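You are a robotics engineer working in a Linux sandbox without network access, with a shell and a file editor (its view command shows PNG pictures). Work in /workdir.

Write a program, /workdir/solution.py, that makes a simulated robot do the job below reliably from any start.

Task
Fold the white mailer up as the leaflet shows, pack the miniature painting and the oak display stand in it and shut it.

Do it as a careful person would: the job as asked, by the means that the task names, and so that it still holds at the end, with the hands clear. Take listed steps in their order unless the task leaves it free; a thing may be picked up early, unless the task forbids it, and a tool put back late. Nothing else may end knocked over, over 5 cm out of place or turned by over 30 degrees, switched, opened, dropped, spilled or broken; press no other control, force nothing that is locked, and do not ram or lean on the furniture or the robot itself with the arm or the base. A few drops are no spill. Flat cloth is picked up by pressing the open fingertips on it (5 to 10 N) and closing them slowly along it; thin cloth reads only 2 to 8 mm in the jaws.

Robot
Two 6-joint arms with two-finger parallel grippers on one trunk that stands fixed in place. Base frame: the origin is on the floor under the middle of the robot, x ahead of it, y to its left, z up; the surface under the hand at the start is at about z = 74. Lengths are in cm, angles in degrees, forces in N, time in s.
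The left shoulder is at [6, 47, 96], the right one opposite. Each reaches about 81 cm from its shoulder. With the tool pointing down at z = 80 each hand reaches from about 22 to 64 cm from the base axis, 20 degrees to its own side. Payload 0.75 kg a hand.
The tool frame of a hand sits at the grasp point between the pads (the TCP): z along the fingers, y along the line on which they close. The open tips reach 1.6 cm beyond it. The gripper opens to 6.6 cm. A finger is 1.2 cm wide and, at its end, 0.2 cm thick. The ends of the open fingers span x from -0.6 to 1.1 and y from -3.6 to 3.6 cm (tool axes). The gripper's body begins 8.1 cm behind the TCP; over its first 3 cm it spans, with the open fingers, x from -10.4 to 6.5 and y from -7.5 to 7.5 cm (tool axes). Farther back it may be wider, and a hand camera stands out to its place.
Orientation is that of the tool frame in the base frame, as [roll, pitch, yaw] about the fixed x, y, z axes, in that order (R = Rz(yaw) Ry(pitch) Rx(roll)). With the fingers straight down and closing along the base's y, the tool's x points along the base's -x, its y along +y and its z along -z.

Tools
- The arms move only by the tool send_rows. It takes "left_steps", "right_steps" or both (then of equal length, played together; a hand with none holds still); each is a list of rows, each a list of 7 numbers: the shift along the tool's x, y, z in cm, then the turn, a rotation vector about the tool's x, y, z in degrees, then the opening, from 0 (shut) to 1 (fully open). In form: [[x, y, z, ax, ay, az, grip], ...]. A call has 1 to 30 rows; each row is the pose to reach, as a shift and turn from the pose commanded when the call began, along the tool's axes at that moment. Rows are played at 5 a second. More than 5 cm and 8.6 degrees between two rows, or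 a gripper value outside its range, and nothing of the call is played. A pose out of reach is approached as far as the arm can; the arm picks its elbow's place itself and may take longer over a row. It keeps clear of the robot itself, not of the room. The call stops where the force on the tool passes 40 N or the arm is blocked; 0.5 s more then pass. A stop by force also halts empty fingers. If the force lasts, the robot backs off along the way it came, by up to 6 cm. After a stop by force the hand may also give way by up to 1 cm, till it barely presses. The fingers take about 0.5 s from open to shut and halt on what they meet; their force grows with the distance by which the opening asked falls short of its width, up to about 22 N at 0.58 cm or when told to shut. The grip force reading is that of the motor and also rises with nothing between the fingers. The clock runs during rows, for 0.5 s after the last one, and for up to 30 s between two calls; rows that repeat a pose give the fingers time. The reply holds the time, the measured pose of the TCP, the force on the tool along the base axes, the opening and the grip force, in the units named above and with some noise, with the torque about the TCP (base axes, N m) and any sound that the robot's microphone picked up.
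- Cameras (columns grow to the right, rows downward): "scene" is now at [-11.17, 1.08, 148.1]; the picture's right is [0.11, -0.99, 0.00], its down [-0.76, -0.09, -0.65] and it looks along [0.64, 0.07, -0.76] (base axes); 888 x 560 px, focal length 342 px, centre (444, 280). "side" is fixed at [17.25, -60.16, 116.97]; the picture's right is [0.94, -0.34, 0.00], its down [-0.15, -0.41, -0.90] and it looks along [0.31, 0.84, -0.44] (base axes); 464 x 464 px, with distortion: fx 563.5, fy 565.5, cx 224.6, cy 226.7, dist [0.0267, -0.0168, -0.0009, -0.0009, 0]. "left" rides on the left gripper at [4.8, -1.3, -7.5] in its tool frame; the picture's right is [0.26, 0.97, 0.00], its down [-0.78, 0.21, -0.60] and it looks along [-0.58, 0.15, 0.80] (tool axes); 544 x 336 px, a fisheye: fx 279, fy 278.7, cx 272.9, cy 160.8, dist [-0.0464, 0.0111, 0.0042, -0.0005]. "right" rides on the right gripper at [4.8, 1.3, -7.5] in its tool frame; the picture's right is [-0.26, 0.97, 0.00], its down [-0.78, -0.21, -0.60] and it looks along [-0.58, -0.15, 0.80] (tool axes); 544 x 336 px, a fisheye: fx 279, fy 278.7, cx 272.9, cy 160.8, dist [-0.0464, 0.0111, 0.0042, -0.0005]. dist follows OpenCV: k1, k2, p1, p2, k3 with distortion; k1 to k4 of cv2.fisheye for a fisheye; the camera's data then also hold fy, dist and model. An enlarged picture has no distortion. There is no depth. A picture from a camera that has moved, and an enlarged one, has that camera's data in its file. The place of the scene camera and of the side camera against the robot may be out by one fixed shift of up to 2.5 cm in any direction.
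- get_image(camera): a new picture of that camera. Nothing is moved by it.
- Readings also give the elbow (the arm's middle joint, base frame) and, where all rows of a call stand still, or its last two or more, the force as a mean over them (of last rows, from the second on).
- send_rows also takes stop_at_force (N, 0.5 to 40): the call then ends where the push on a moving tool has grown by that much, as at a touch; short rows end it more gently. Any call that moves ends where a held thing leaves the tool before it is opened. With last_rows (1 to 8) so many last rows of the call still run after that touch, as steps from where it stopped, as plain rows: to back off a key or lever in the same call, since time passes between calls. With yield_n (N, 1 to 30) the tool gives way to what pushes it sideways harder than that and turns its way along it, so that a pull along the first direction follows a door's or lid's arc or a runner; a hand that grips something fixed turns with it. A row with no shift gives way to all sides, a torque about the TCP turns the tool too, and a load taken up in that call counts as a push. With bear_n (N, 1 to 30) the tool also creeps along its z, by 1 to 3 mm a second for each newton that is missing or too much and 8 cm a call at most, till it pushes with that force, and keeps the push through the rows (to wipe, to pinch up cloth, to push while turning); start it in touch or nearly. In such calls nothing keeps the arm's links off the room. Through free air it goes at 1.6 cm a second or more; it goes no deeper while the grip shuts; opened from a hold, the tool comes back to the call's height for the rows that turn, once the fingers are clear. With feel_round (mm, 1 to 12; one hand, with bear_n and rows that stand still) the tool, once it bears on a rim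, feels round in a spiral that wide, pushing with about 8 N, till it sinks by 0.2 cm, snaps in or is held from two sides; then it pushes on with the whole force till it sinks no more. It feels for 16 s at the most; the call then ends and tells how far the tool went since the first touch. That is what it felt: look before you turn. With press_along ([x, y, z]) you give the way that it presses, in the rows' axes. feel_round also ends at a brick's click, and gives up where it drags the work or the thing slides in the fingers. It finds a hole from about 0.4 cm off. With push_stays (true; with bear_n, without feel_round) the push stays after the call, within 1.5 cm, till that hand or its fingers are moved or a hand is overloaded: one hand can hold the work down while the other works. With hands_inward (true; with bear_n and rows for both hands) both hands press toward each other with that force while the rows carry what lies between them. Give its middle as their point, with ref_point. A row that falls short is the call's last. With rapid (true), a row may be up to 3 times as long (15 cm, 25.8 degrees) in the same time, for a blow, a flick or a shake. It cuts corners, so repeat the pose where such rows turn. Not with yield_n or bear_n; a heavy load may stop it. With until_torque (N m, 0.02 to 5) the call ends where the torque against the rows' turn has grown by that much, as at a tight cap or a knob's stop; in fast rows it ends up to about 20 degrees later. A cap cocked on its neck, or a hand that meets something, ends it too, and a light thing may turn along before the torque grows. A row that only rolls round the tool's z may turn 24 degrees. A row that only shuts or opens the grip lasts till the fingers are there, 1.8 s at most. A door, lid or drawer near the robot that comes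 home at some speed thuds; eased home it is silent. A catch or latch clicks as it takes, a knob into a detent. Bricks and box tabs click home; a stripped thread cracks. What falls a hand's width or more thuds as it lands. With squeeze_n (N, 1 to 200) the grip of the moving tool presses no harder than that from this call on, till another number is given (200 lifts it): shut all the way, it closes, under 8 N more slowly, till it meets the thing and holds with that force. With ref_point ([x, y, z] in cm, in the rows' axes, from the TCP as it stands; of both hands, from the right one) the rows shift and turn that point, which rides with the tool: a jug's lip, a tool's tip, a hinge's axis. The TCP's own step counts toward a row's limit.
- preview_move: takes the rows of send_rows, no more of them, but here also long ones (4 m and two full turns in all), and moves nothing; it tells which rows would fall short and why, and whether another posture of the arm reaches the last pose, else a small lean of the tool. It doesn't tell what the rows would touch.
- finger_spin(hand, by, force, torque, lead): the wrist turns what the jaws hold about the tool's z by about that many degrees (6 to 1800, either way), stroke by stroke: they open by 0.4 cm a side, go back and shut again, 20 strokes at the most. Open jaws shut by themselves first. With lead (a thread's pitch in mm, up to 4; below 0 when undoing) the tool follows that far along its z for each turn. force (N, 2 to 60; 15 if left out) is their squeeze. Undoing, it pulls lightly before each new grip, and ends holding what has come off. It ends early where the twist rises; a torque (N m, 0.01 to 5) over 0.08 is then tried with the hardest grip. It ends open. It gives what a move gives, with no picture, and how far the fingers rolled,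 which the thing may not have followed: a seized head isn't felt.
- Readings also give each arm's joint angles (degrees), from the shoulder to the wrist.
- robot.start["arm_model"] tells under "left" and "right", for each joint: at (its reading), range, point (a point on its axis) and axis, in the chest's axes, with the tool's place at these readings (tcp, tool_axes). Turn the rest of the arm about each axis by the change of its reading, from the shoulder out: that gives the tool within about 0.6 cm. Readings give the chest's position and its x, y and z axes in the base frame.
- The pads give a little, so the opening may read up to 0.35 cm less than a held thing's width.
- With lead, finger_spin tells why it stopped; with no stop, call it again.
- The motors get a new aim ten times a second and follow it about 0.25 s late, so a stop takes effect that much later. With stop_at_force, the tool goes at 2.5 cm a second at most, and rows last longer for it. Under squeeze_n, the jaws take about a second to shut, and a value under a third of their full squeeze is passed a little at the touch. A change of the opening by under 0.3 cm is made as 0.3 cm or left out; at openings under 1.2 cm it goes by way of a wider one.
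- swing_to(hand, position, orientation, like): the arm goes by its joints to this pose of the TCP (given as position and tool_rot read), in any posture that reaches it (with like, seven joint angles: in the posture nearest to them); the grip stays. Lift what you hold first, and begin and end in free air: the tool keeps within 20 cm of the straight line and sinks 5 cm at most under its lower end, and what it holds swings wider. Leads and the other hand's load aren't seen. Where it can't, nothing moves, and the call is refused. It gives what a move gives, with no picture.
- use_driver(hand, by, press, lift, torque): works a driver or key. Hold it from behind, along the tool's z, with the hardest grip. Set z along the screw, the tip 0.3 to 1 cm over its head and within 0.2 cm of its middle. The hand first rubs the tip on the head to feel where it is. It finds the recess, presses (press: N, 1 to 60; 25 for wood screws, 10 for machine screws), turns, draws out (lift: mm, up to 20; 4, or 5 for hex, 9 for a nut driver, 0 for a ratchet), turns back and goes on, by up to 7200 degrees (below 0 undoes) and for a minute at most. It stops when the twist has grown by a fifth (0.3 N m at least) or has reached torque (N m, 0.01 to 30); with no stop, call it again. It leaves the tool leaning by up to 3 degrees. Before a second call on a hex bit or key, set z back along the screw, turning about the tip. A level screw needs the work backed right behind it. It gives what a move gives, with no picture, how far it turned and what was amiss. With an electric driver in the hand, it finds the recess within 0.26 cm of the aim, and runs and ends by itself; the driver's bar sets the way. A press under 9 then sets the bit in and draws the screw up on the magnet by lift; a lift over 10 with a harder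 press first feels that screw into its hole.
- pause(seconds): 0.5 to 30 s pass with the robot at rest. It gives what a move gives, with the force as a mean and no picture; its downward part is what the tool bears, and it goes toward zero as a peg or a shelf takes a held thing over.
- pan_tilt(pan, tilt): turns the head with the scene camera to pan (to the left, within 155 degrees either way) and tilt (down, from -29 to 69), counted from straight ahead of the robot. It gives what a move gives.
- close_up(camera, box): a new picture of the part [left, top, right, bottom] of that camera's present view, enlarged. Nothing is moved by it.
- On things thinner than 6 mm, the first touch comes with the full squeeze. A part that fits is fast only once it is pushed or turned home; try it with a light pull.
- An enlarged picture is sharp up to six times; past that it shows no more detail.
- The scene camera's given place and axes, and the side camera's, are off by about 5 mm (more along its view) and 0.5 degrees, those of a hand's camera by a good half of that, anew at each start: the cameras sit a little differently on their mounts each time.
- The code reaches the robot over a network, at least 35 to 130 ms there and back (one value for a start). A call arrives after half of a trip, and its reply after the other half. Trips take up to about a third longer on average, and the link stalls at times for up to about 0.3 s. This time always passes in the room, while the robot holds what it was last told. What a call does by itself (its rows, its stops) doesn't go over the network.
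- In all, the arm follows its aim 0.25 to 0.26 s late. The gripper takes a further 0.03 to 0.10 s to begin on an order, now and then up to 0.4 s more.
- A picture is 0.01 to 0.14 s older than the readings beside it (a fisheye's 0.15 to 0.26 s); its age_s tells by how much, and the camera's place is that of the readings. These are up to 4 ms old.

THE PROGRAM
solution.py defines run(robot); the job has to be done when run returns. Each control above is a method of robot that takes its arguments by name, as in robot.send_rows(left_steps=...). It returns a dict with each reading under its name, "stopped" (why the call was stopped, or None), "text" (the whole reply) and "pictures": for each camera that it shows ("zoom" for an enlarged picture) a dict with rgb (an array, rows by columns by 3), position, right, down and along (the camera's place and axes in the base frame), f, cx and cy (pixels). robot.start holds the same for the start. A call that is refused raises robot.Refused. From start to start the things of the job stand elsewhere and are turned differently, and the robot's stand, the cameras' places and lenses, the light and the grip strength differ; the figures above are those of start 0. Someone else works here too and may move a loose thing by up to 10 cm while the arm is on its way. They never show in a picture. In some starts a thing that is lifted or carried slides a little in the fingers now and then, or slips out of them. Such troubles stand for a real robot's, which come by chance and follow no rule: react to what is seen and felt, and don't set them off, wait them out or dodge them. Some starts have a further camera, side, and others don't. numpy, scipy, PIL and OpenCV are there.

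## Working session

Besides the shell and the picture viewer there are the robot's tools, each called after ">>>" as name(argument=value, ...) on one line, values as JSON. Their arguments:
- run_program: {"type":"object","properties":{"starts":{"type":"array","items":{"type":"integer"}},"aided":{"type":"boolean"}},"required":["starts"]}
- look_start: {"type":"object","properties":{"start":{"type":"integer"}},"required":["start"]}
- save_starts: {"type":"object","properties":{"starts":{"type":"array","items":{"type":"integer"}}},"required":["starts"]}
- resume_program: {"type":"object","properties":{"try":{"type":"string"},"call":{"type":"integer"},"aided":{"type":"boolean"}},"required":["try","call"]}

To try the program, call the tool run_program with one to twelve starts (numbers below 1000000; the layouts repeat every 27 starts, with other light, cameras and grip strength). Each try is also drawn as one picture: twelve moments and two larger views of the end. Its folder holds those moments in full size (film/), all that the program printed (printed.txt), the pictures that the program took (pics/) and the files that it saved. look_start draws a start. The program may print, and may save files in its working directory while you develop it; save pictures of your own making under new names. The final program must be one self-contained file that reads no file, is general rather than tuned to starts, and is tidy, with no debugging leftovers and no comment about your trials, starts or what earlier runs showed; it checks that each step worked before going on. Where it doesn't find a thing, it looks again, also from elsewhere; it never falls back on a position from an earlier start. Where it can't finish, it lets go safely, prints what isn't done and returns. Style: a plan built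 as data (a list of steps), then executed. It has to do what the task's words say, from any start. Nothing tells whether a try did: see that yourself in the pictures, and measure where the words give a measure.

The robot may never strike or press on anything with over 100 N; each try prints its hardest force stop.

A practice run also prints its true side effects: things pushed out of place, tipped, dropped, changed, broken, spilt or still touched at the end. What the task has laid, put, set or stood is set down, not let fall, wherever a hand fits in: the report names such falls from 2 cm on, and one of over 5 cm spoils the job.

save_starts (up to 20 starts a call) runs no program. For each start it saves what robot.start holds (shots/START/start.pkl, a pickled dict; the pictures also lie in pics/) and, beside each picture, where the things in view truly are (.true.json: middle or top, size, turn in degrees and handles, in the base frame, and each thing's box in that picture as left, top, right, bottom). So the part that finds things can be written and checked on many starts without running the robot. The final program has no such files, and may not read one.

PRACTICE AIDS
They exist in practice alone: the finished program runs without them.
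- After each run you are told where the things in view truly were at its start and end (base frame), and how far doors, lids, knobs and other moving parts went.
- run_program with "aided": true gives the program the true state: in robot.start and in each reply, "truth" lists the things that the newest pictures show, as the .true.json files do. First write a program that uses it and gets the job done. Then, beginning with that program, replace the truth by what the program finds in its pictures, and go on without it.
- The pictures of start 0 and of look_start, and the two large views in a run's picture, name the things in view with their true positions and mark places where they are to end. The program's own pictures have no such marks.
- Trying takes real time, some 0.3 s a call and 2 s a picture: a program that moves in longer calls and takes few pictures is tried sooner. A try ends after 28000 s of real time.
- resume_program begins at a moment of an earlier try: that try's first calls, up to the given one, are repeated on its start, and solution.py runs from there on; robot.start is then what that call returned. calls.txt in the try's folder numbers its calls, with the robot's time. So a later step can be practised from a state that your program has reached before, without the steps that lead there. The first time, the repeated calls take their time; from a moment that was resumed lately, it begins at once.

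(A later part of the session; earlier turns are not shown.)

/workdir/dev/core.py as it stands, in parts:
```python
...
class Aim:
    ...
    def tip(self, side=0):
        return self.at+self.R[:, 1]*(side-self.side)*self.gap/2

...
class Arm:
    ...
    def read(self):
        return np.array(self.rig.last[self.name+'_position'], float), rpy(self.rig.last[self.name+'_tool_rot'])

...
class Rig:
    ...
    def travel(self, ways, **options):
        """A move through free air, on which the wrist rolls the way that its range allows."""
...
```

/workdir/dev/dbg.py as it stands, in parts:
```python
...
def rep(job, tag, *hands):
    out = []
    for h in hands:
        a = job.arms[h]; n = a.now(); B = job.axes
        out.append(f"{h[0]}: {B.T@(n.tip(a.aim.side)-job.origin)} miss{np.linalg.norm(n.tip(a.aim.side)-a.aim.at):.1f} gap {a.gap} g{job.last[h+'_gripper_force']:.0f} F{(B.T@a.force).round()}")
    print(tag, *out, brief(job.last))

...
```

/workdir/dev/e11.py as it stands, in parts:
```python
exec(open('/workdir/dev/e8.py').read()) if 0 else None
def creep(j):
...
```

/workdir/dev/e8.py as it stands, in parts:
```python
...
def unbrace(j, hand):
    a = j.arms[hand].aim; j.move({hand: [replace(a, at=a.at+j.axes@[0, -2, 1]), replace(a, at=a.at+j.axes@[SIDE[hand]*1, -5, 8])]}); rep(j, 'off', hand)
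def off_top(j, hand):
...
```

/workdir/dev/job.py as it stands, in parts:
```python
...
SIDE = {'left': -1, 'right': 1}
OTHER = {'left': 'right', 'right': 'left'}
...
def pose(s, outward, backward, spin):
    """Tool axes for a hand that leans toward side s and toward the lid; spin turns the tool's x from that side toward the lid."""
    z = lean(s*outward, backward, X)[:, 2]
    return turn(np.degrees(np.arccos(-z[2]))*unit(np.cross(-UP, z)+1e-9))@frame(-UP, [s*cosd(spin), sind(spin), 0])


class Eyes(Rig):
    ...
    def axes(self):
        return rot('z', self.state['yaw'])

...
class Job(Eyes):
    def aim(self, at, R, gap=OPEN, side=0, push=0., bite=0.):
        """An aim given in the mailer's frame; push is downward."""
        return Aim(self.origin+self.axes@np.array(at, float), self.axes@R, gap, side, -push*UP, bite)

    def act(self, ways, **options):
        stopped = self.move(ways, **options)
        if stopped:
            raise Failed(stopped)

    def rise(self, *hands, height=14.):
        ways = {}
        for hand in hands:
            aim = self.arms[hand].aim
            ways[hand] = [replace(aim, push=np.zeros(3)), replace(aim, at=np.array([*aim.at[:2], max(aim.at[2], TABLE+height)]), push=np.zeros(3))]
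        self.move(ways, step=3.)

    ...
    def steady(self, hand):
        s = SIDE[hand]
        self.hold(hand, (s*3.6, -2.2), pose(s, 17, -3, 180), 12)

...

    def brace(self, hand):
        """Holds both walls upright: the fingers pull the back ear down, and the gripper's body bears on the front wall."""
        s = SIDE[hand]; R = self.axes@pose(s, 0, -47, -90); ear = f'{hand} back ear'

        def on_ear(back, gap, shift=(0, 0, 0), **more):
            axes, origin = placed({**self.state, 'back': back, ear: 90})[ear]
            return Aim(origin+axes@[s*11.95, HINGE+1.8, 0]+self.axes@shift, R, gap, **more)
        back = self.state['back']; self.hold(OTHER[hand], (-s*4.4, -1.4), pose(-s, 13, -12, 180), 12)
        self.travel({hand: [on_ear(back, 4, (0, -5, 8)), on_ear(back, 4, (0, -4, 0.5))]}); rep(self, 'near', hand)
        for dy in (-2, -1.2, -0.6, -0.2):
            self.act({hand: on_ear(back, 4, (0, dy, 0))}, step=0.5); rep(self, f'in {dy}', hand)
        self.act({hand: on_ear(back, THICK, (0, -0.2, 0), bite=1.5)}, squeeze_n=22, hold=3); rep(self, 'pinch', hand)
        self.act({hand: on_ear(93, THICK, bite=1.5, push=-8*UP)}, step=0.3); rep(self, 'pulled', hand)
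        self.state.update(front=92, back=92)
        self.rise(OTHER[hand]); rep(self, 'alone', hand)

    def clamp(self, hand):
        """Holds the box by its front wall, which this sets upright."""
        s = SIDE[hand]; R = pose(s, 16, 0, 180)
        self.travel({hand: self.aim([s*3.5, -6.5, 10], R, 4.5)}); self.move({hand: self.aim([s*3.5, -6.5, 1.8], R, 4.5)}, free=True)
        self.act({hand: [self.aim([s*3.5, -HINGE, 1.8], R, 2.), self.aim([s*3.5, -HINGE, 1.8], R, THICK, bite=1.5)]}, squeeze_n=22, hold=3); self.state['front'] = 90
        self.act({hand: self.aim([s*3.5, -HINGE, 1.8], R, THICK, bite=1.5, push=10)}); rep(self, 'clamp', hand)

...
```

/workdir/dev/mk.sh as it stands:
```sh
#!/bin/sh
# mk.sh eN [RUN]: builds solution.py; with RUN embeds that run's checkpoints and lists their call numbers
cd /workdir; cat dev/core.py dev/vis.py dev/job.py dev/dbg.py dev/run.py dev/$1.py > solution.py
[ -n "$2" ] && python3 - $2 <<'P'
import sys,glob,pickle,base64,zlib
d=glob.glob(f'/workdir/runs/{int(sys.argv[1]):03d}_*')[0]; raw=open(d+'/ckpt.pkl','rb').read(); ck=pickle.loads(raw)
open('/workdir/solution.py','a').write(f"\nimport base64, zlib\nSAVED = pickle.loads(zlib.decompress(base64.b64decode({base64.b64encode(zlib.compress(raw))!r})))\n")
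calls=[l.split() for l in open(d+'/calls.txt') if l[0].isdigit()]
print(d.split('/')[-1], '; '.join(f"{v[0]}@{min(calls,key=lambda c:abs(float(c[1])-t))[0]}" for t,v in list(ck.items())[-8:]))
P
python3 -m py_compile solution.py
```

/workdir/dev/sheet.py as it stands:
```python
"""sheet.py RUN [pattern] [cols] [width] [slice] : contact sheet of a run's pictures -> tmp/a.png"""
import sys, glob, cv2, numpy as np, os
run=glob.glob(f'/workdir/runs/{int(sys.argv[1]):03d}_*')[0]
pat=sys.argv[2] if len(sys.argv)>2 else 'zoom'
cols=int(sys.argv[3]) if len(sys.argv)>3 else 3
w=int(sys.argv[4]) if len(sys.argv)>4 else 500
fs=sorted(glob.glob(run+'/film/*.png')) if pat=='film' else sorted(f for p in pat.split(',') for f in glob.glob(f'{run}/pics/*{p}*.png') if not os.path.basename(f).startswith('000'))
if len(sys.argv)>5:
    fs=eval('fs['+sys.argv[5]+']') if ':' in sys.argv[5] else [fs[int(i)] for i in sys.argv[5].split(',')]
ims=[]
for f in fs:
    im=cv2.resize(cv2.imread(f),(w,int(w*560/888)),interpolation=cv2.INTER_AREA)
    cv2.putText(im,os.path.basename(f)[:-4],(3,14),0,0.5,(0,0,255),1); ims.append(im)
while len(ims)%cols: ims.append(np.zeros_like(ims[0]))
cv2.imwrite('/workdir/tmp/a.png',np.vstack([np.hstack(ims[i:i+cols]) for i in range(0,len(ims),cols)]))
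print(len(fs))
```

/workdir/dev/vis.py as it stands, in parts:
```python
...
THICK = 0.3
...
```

```bash
cd /workdir; sed 's/LbE=[0-9]* //; s/Rin=23 //; s/LlidW=14 //' runs/051_start4/printed.txt | cut -c1-170; python3 dev/sheet.py 51 zoom,right 2 800
```

```text
resumed after square 630.5 630.5
== probe
near 43 r: [8.8  1.22 1.48] miss0.2 gap 3.0 g0 F[12. -8.  6.] box 36.9,4.0,-86 LfE=82 RbE=85 RfE=89 b=83 f=73
in 2.2 r: [8.71 2.19 1.62] miss0.3 gap 3.0 g0 F[13. -9.  7.] box 36.9,4.0,-86 LfE=82 RbE=85 RfE=89 b=82 f=75
in 2.6 r: [8.66 2.62 1.68] miss0.4 gap 3.0 g0 F[14. -9.  6.] box 36.9,4.0,-86 LfE=82 RbE=85 RfE=89 b=82 f=79
in 3.0 r: [8.56 2.96 1.64] miss0.5 gap 3.01 g0 F[14. -9.  7.] box 36.9,4.0,-86 LfE=82 RbE=85 RfE=89 b=82 f=82
in 3.4 r: [8.54 3.43 1.8 ] miss0.5 gap 3.01 g0 F[13. -9.  5.] box 36.9,4.0,-86 LfE=82 RbE=85 RfE=89 b=82 f=87
in 3.8 r: [8.63 3.72 1.79] miss0.5 gap 3.0 g0 F[ 13. -10.   7.] box 36.9,4.0,-86 LfE=82 RbE=85 RfE=89 b=82 f=90
in 4.2 r: [8.7  4.09 1.77] miss0.4 gap 3.0 g0 F[13. -8.  7.] box 36.9,4.0,-86 LfE=82 RbE=85 RfE=89 b=82 f=92
in 4.6 r: [8.62 4.3  1.79] miss0.6 gap 3.0 g0 F[ 15. -13.   7.] box 37.0,4.1,-85 LfE=82 RbE=85 RfE=89 b=82 f=92
in 5.0 r: [8.5  4.77 1.79] miss0.6 gap 3.0 g0 F[ 15. -13.   7.] box 37.3,4.2,-83 LfE=76 RbE=85 RfE=89 b=81 f=92
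near 48 r: [8.88 1.56 1.91] miss0.3 gap 3.0 g0 F[14. -7.  8.] box 37.3,4.2,-83 LfE=75 RbE=85 RfE=89 b=81 f=80
in 2.2 r: [8.71 2.17 2.02] miss0.4 gap 3.0 g0 F[14. -7.  7.] box 37.3,4.2,-83 LfE=75 RbE=85 RfE=89 b=81 f=80
in 2.6 r: [8.58 2.55 1.97] miss0.4 gap 3.0 g0 F[14. -8.  7.] box 37.3,4.2,-83 LfE=75 RbE=85 RfE=89 b=81 f=80
in 3.0 r: [8.61 2.92 1.93] miss0.4 gap 3.0 g0 F[13. -8.  8.] box 37.3,4.2,-83 LfE=75 RbE=85 RfE=89 b=81 f=80
in 3.4 r: [8.7  3.51 2.11] miss0.4 gap 3.0 g0 F[13. -7.  7.] box 37.3,4.2,-83 LfE=75 RbE=85 RfE=89 b=81 f=80
in 3.8 r: [8.58 3.88 2.11] miss0.5 gap 3.0 g0 F[14. -9.  8.] box 37.3,4.2,-83 LfE=75 RbE=85 RfE=89 b=81 f=80
in 4.2 r: [8.5  4.2  2.17] miss0.6 gap 3.0 g0 F[14. -9.  7.] box 37.3,4.2,-83 LfE=75 RbE=85 RfE=89 b=81 f=84
in 4.6 r: [8.46 4.46 2.13] miss0.6 gap 3.0 g0 F[13. -9.  8.] box 37.3,4.2,-83 LfE=75 RbE=85 RfE=89 b=81 f=86
in 5.0 r: [8.41 4.84 2.14] miss0.7 gap 3.0 g0 F[ 13. -10.   7.] box 37.3,4.2,-83 LfE=75 RbE=85 RfE=89 b=81 f=90
near 38 r: [8.65 1.22 1.38] miss0.5 gap 3.0 g0 F[14. -8.  7.] box 37.3,4.2,-83 LfE=75 RbE=85 RfE=89 b=81 f=78
in 2.2 r: [8.56 2.07 1.17] miss0.5 gap 3.0 g0 F[13. -8.  6.] box 37.3,4.2,-83 LfE=75 RbE=85 RfE=89 b=81 f=78
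in 2.6 r: [8.74 2.54 1.11] miss0.3 gap 3.0 g0 F[ 12. -10.   6.] box 37.3,4.2,-83 LfE=75 RbE=85 RfE=89 b=81 f=78
in 3.0 r: [8.73 3.02 1.1 ] miss0.3 gap 3.0 g0 F[13. -9.  8.] box 37.3,4.2,-83 LfE=75 RbE=85 RfE=89 b=81 f=78
in 3.4 r: [8.74 3.33 1.18] miss0.3 gap 3.0 g0 F[ 13. -10.   7.] box 37.3,4.2,-83 LfE=75 RbE=85 RfE=89 b=81 f=81
in 3.8 r: [8.81 3.74 1.18] miss0.3 gap 3.0 g0 F[ 12. -10.   6.] box 37.3,4.2,-83 LfE=75 RbE=85 RfE=89 b=81 f=86
in 4.2 r: [8.76 4.17 1.16] miss0.3 gap 3.0 g0 F[ 15. -10.   8.] box 37.3,4.2,-83 LfE=75 RbE=85 RfE=89 b=81 f=90
in 4.6 r: [8.74 4.44 1.15] miss0.3 gap 3.0 g0 F[ 14. -12.   7.] box 37.3,4.2,-83 LfE=75 RbE=85 RfE=89 b=81 f=92
in 5.0 r: [8.51 4.78 1.14] miss0.5 gap 3.0 g0 F[ 18. -13.   8.] box 37.5,4.3,-82 LfE=71 RbE=85 RfE=89 b=81 f=92
   box 37.5,4.3,-82 LfE=71 RbE=85 RfE=89 b=81 f=80
2
```

View /workdir/tmp/a.png

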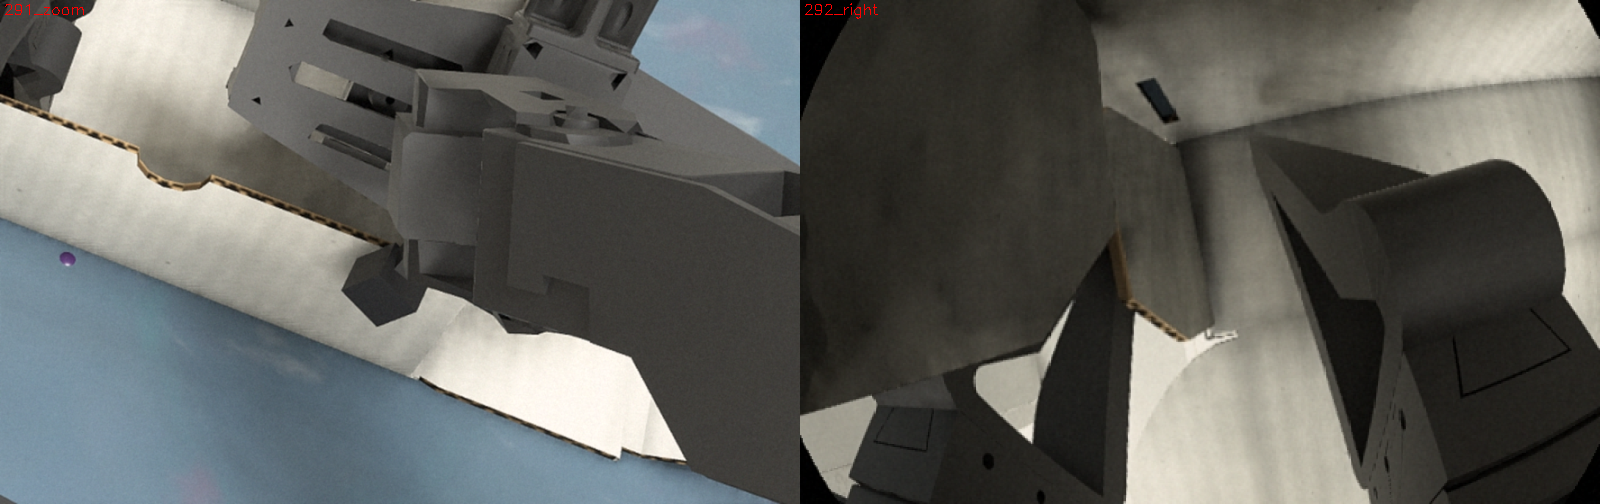

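```bash
cd /workdir
python3 - <<'E'
s=open('dev/job.py').read()
a=s.index("    def brace(self, hand):"); b=s.index("    def clamp(self, hand):")
s=s[:a]+'''    def brace(self, hand):
        """Holds both walls upright: the fingers pull the back ear down, and the hand's camera block bears on the front wall."""
        s = SIDE[hand]

        def at(y, z, tilt, gap, **more):
            return self.aim([s*8.99, y, z], pose(s, 0, -tilt, -90), gap, **more)
        self.steady(OTHER[hand]); self.travel({hand: [at(1.3, 8, 45, 3.), at(1.3, 1.8, 45, 3.)]}); rep(self, 'near', hand)
        for _ in range(1+(self.state['back'] < 80)):
            self.act({hand: [replace(self.arms[hand].aim, push=np.zeros(3), gap=3., bite=0.), at(3.9, 1.8, 45, 3.)]}, step=0.6); rep(self, 'in', hand)
            self.act({hand: at(3.9, 1.8, 45, THICK, bite=1.5)}, squeeze_n=22, hold=3); rep(self, 'pinch', hand)
            self.act({hand: at(3.65, 1.35, 41, THICK, bite=1.5, push=6)}, step=0.3); rep(self, 'pulled', hand)
        self.state.update(front=91, back=92)
        self.rise(OTHER[hand]); rep(self, 'alone', hand)

'''+s[b:]
open('dev/job.py','w').write(s)
s=open('dev/e8.py').read()
s=s.replace("[replace(a, at=a.at+j.axes@[0, -2, 1]), replace(a, at=a.at+j.axes@[SIDE[hand]*1, -5, 8])]","[replace(a, at=a.at+j.axes@[0, -2.3, 0.5]), replace(a, at=a.at+j.axes@[0, -2.6, 8])]")
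open('dev/e8.py','w').write(s)
E
sh dev/mk.sh e8 39
```

```text
039_start4 wing@97; front@124; fork@148; drag3@159; backover@176; earsR@196; earsL@217; square@227
```

>>> resume_program(try="039_start4", call=227, aided=true)

```text
start 4: the program ran to its end; ended at 740 s after 67 calls; force stops 0; side effects: none; picture: runs/052_start4/film.png
truly, at the start (base frame, cm): white mailer middle [36.2, 12.9, 74.1], turned -126.0 degrees; miniature painting middle [35.5, 42.6, 74.9], turned -35.0 degrees; white mailer inside top [36.5, 12.7, 74.3], turned -126.0 degrees; oak display stand middle [43.8, -13.6, 74.8], turned -30.0 degrees; white mailer right wall top middle [27.1, 0.2, 74.1], turned to 0.0 degrees (shut 90.0, open 0.0); white mailer right outer wall middle [29.0, 2.9, 74.1], turned to -0.0 degrees (shut 90.0, open 0.0); white mailer right inner wall middle [25.2, -2.4, 74.1], turned to 0.0 degrees (shut 90.0, open 0.0); white mailer right back ear middle [36.4, -1.4, 74.1], turned to 0.0 degrees (shut 90.0, open 0.0); white mailer right front ear middle [22.6, 8.5, 74.1], turned to -0.0 degrees (shut 90.0, open 0.0); white mailer right lid wing middle [44.1, -5.5, 74.1], turned to 0.0 degrees (shut 90.0, open 0.0); white mailer back wall middle [43.2, 7.9, 74.1], turned to -0.0 degrees (shut 90.0, open 0.0); white mailer front wall middle [29.2, 17.9, 74.1], turned to 0.0 degrees (shut 90.0, open 0.0); white mailer lid middle [50.1, 3.0, 74.1], turned to -0.0 degrees (shut 90.0, open 0.0); white mailer left front ear middle [36.0, 27.2, 74.1], turned to -0.0 degrees (shut 90.0, open 0.0); white mailer left inner wall middle [47.2, 28.2, 74.1], turned to 0.0 degrees (shut 90.0, open 0.0); white mailer left wall top middle [45.3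, 25.6, 74.1], turned to 0.0 degrees (shut 90.0, open 0.0)
truly, at the end (base frame, cm): white mailer middle [36.4, 4.5, 74.1], turned -84.0 degrees; miniature painting middle [35.5, 42.6, 74.9], turned -35.0 degrees; white mailer inside top [36.8, 4.6, 74.3], turned -84.0 degrees; oak display stand middle [48.0, -27.3, 74.8], turned 1.0 degrees; white mailer left lid wing middle [40.7, 15.3, 85.6], turned to 13.5 degrees (shut 90.0, open 0.0); white mailer left wall top middle [35.5, 13.5, 80.1], turned to 79.3 degrees (shut 90.0, open 0.0); white mailer left outer wall middle [35.5, 13.8, 77.1], turned to 89.6 degrees (shut 90.0, open 0.0); white mailer left back ear middle [38.7, 13.8, 77.0], turned to 89.5 degrees (shut 90.0, open 0.0); white mailer left inner wall middle [35.6, 13.1, 77.3], turned to 99.9 degrees (shut 90.0, open 0.0); white mailer right lid wing middle [43.3, -5.2, 85.6], turned to 0.0 degrees (shut 90.0, open 0.0); white mailer left front ear middle [32.4, 13.2, 77.0], turned to 89.5 degrees (shut 90.0, open 0.0); white mailer tuck flap middle [42.4, 5.1, 93.6], turned to 0.1 degrees (shut 90.0, open 0.0); white mailer right wall top middle [37.3, -4.4, 80.1], turned to 79.5 degrees (shut 90.0, open 0.0); white mailer lid middle [42.2, 5.1, 85.5], turned to 0.1 degrees (shut 90.0, open 0.0); paint rag middle [53.6, -49.8, 92.3], its own corners [[53.4, -51.4, 91.4], [46.8, -59.9, 91.1], [40.6, -44.0, 91.6], [64.3, -41.1, 91.3]], 49% lying open; white mailer right outer wall middle [37.3, -4.8, 77.1], turned to 89.6 degrees (shut 90.0, open 0.0)
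truly, parts that move: white mailer right wall top turns from 90 (shut) to 0 (open) degrees: 0 at the start, 0 to 98 on the way, 79.5 at the end; white mailer right outer wall turns from 90 (shut) to 0 (open) degrees: -0 at the start, -0 to 90.4 on the way, 89.6 at the end; white mailer right inner wall turns from 90 (shut) to 0 (open) degrees: 0 at the start, 0 to 109.2 on the way, 99.7 at the end; white mailer right back ear turns from 90 (shut) to 0 (open) degrees: 0 at the start, 0 to 93.6 on the way, 89.5 at the end; white mailer right front ear turns from 90 (shut) to 0 (open) degrees: -0 at the start, -0 to 90.1 on the way, 89.5 at the end; white mailer right lid wing turns from 90 (shut) to 0 (open) degrees: 0 at the start, 0 to 0 on the way, 0 at the end; white mailer back wall turns from 90 (shut) to 0 (open) degrees: -0 at the start, -0 to 88.5 on the way, 88.5 at the end; white mailer front wall turns from 90 (shut) to 0 (open) degrees: 0 at the start, 0 to 90.5 on the way, 90.2 at the end
in=101 Lout=90 Ltop=80 RbE=90 RfE=90 Rin=38 Rout=90 Rtop=7 f=90
off r: [21.16 -1.94  7.53] miss0.2 gap 0.0 g17 F[-7. 12. -8.] box 36.4,4.6,-83 LbE=90 LfE=90 Lin=101 LlidW=14 Lout=90 Ltop=80 Rin=24 Rout=43 Rtop=1 b=87 f=90
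   box 36.4,4.6,-83 LbE=90 LfE=90 Lin=101 LlidW=14 Lout=90 Ltop=80 Rin=24 Rout=43 Rtop=1 b=87 f=90
== rollR
side 13 r: [ 6.39 -1.28  6.47] miss0.5 gap 4.06 g0 F[ 14. -10.   5.] box 36.4,4.6,-84 LbE=90 LfE=90 Lin=101 Lout=90 Ltop=80 RbE=90 RfE=90 Rin=51 Rout=90 Rtop=45 f=90
side 16 r: [ 6.24 -1.38  4.6 ] miss0.5 gap 3.6 g1 F[13. -8.  5.] box 36.4,4.6,-84 LbE=90 LfE=90 Lin=101 Lout=90 Ltop=80 RbE=89 RfE=89 Rin=51 Rout=88 Rtop=76 f=90
side 19 r: [ 6.49 -1.13  3.08] miss0.2 gap 3.11 g1 F[15. -8.  6.] box 36.4,4.6,-84 LbE=90 LfE=90 Lin=101 Lout=90 Ltop=80 RbE=90 RfE=90 Rin=51 Rout=90 Rtop=95 f=90
side 22 r: [ 6.38 -0.88  1.82] miss0.4 gap 3.19 g2 F[16. -9.  8.] box 36.4,4.6,-84 LbE=90 LfE=90 Lin=101 LlidW=14 Lout=90 Ltop=80 RbE=89 RfE=89 Rin=55 Rout=89 Rtop=98 f=90
squeeze r: [ 8.61 -1.04  1.75] miss0.5 gap 1.97 g18 F[-8.  4. -1.] box 36.3,4.5,-84 LbE=90 LfE=90 Lin=101 LlidW=14 Lout=90 Ltop=80 RbE=89 RfE=90 Rin=82 Rout=89 Rtop=84 f=90
squeeze r: [ 9.12 -1.03  1.83] miss0.3 gap 0.88 g15 F[-11.   8.  -8.] box 36.3,4.5,-84 LbE=90 LfE=90 Lin=101 LlidW=14 Lout=90 Ltop=80 RbE=90 RfE=90 Rin=109 Rout=90 Rtop=71 f=90
down r: [ 9.06 -0.9   1.73] miss0.5 gap 0.85 g20 F[ 26. -17.  24.] box 36.4,4.5,-84 LbE=90 LfE=90 Lin=101 LlidW=14 Lout=90 Ltop=80 RbE=90 RfE=90 Rin=103 Rout=90 Rtop=77 f=90
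   box 36.4,4.5,-84 LbE=90 LfE=90 Lin=101 LlidW=14 Lout=90 Ltop=80 RbE=90 RfE=90 Rin=101 Rout=90 Rtop=80 f=90
== out
open r: [ 8.78 -0.7   1.75] miss0.6 gap 2.46 g0 F[-13.   8.  -8.] box 36.4,4.5,-84 LbE=90 LfE=90 Lin=101 LlidW=14 Lout=90 Ltop=80 RbE=90 RfE=90 Rin=100 Rout=90 Rtop=80 f=90
out r: [10.91 -4.88 11.02] miss0.4 gap 6.59 g0 F[-15.   9.  -5.] box 36.4,4.5,-84 LbE=90 LfE=90 Lin=101 LlidW=14 Lout=90 Ltop=80 RfE=90 Rin=100 Rout=90 Rtop=80 b=88 f=90
open l: [-9.38 -0.96  1.17] miss0.6 gap 2.46 g0 F[ 0.  2. -8.] box 36.4,4.5,-84 LbE=90 LfE=90 Lin=100 LlidW=14 Lout=90 Ltop=79 RfE=90 Rin=100 Rout=90 Rtop=80 f=90
out l: [-11.08  -4.9   10.82] miss0.4 gap 6.59 g0 F[12.  6. -6.] box 36.4,4.5,-84 LbE=90 LfE=90 Lin=100 LlidW=14 Lout=90 Ltop=79 RbE=90 RfE=90 Rin=100 Rout=90 Rtop=80
look scene [ 0.27  0.01  0.    0.01  0.   -0.07] [ 36.67   4.94 -84.3 ] front=91~1 back=90~1 lid=-1~1 140/221
   box 36.4,4.5,-84 LbE=90 LfE=90 Lin=100 LlidW=14 Lout=90 Ltop=79 Rout=90 Rtop=80
```

```bash
cd /workdir; sed 's/Rin=23 //; s/LlidW=14 //' runs/052_start4/printed.txt | cut -c1-190 | head -32
```

```text
resumed after square 630.5 630.5
== brace
near r: [8.81 1.25 1.77] miss0.2 gap 3.0 g0 F[13. -8.  6.] box 36.9,4.0,-86 LbE=81 LfE=82 RbE=85 RfE=89 b=83 f=73
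in r: [8.58 3.62 2.02] miss0.5 gap 3.0 g0 F[ 14. -10.   7.] box 36.9,4.0,-86 LbE=81 LfE=82 RbE=85 RfE=89 b=83 f=88
pinch r: [9.16 4.2  2.  ] miss0.4 gap 0.2 g25 F[12. -7.  7.] box 37.1,4.2,-84 LbE=81 LfE=82 RbE=93 RfE=89 b=81 f=89
pulled r: [9.18 4.15 1.87] miss0.7 gap 0.22 g25 F[ 7. -2.  6.] box 37.1,4.2,-84 LbE=81 LfE=82 RbE=93 RfE=89 b=83 f=90
alone r: [8.95 4.03 1.82] miss0.6 gap 0.2 g25 F[ 5. -1.  4.] box 37.0,4.4,-84 LfE=82 RbE=92 RfE=89 b=84 f=90 lid=1
   box 36.8,4.5,-84 LfE=82 RbE=92 RfE=89 b=84 f=90 lid=1
== upL
up 0 l: [-19.51  -1.72   3.85] miss0.2 gap 0.0 g21 F[-3. -2. -9.] box 36.7,4.6,-84 LbE=81 LfE=82 Lin=39 Lout=4 Ltop=7 RbE=92 RfE=89 b=84
up 3 l: [-16.06  -1.67   7.19] miss0.2 gap 0.0 g21 F[-4. -1. -8.] box 36.7,4.6,-83 LbE=81 LfE=82 Lin=52 Lout=20 Ltop=13 RbE=92 RfE=89 b=84
up 6 l: [-11.68  -1.56   9.67] miss0.3 gap 0.0 g21 F[-9. -7.  2.] box 36.6,4.6,-83 LbE=82 LfE=87 Lin=52 Lout=50 Ltop=12 RbE=93 RfE=89 b=84
up 9 l: [-6.35 -1.4   9.74] miss0.4 gap 0.0 g21 F[-10.  -6.   4.] box 36.5,4.5,-82 LbE=88 LfE=89 Lin=48 Lout=84 Ltop=10 RbE=93 RfE=89 b=84
off l: [-21.    -1.76   7.48] miss0.2 gap 0.0 g20 F[ 6. 10. -9.] box 36.5,4.5,-82 Lin=27 Lout=39 Ltop=1 RbE=93 RfE=89 b=84 f=90 lid=1
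   box 36.5,4.6,-82 Lin=27 Lout=39 Ltop=1 RbE=93 RfE=89 b=84 f=90 lid=1
== rollL
side 13 l: [-6.62 -1.17  6.38] miss0.3 gap 4.19 g0 F[-11.  -6.   5.] box 36.4,4.5,-82 LbE=90 LfE=90 Lin=51 Lout=90 Ltop=51 RbE=94 RfE=90 b=84
side 16 l: [-6.39 -1.24  4.64] miss0.3 gap 3.53 g0 F[-9. -5.  6.] box 36.4,4.5,-82 LbE=89 LfE=89 Lin=53 Lout=86 Ltop=77 RbE=93 RfE=90 b=84
side 19 l: [-6.54 -1.05  3.02] miss0.3 gap 3.25 g0 F[-8. -5.  6.] box 36.4,4.6,-82 LbE=89 LfE=89 Lin=58 Lout=88 Ltop=90 RbE=93 RfE=90 b=84 f=90
side 22 l: [-6.42 -0.98  1.58] miss0.3 gap 3.25 g0 F[-10.  -4.   6.] box 36.4,4.6,-82 LbE=90 LfE=89 Lin=66 Lout=89 Ltop=90 RbE=93 RfE=89 b=84 f=90
squeeze l: [-9.21 -0.91  1.53] miss0.4 gap 0.9 g16 F[14.  5.  0.] box 36.4,4.7,-83 LbE=90 LfE=90 Lin=110 Lout=90 Ltop=70 RbE=92 RfE=89 b=84
down l: [-9.2  -0.89  1.47] miss0.5 gap 0.87 g18 F[-14.  -8.  23.] box 36.4,4.7,-83 LbE=90 LfE=90 Lin=106 Lout=90 Ltop=74 RbE=92 RfE=89 b=84
   box 36.4,4.7,-83 LbE=90 LfE=90 Lin=102 Lout=90 Ltop=79 RbE=92 RfE=89 b=84
== letgo
  ! ['heard: click, click']
unclamped r: [8.67 3.59 1.78] miss0.5 gap 3.0 g0 F[-4.  3. -1.] box 36.4,4.7,-83 LbE=90 LfE=90 Lin=101 Lout=90 Ltop=80 RbE=85 RfE=89 b=84
off r: [9.02 1.34 9.51] miss0.3 gap 3.0 g0 F[  3.   0. -10.] box 36.4,4.7,-83 LbE=90 LfE=90 Lin=101 Lout=90 Ltop=80 RbE=85 RfE=89 b=87 f=90 lid=1
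   box 36.4,4.7,-83 LbE=90 LfE=90 Lin=101 Lout=90 Ltop=80 RbE=85 RfE=89 b=87 f=90 lid=1
== upR
up 0 r: [19.2  -1.82  3.99] miss0.2 gap 0.0 g17 F[ 5. -2. -9.] box 36.5,4.6,-83 LbE=90 LfE=90 Lin=101 Lout=90 Ltop=80 RfE=89 Rin=42 Rout=3 Rtop=8 b=87 f=90
up 3 r: [15.85 -1.5   7.48] miss0.4 gap 0.0 g18 F[ 2. -0. -9.] box 36.5,4.6,-83 LbE=90 LfE=90 Lin=101 Lout=90 Ltop=80 RfE=89 Rin=49 Rout=24 Rtop=12 b=87 f=90
up 6 r: [11.53 -1.34  9.75] miss0.5 gap 0.0 g17 F[ 10. -10.   6.] box 36.4,4.6,-83 LbE=90 LfE=90 Lin=101 Lout=90 Ltop=80 RbE=85 RfE=89 Rin=48 Rout=54 Rtop=11 f=90
```

```bash
cd /workdir; ls; ls dev
```

```text
__pycache__
dev
pics
runs
shots
solution.py
start0
tmp
core.py
core_old.py
dbg.py
e1.py
e10.py
e11.py
e12.py
e2.py
e3.py
e4.py
e5.py
e6.py
e7.py
e8.py
e9.py
job.py
job_ctx7.py
lib0.py
mk.sh
mock.py
opt.py
q.py
run.py
sheet.py
tools.py
vis.py
```

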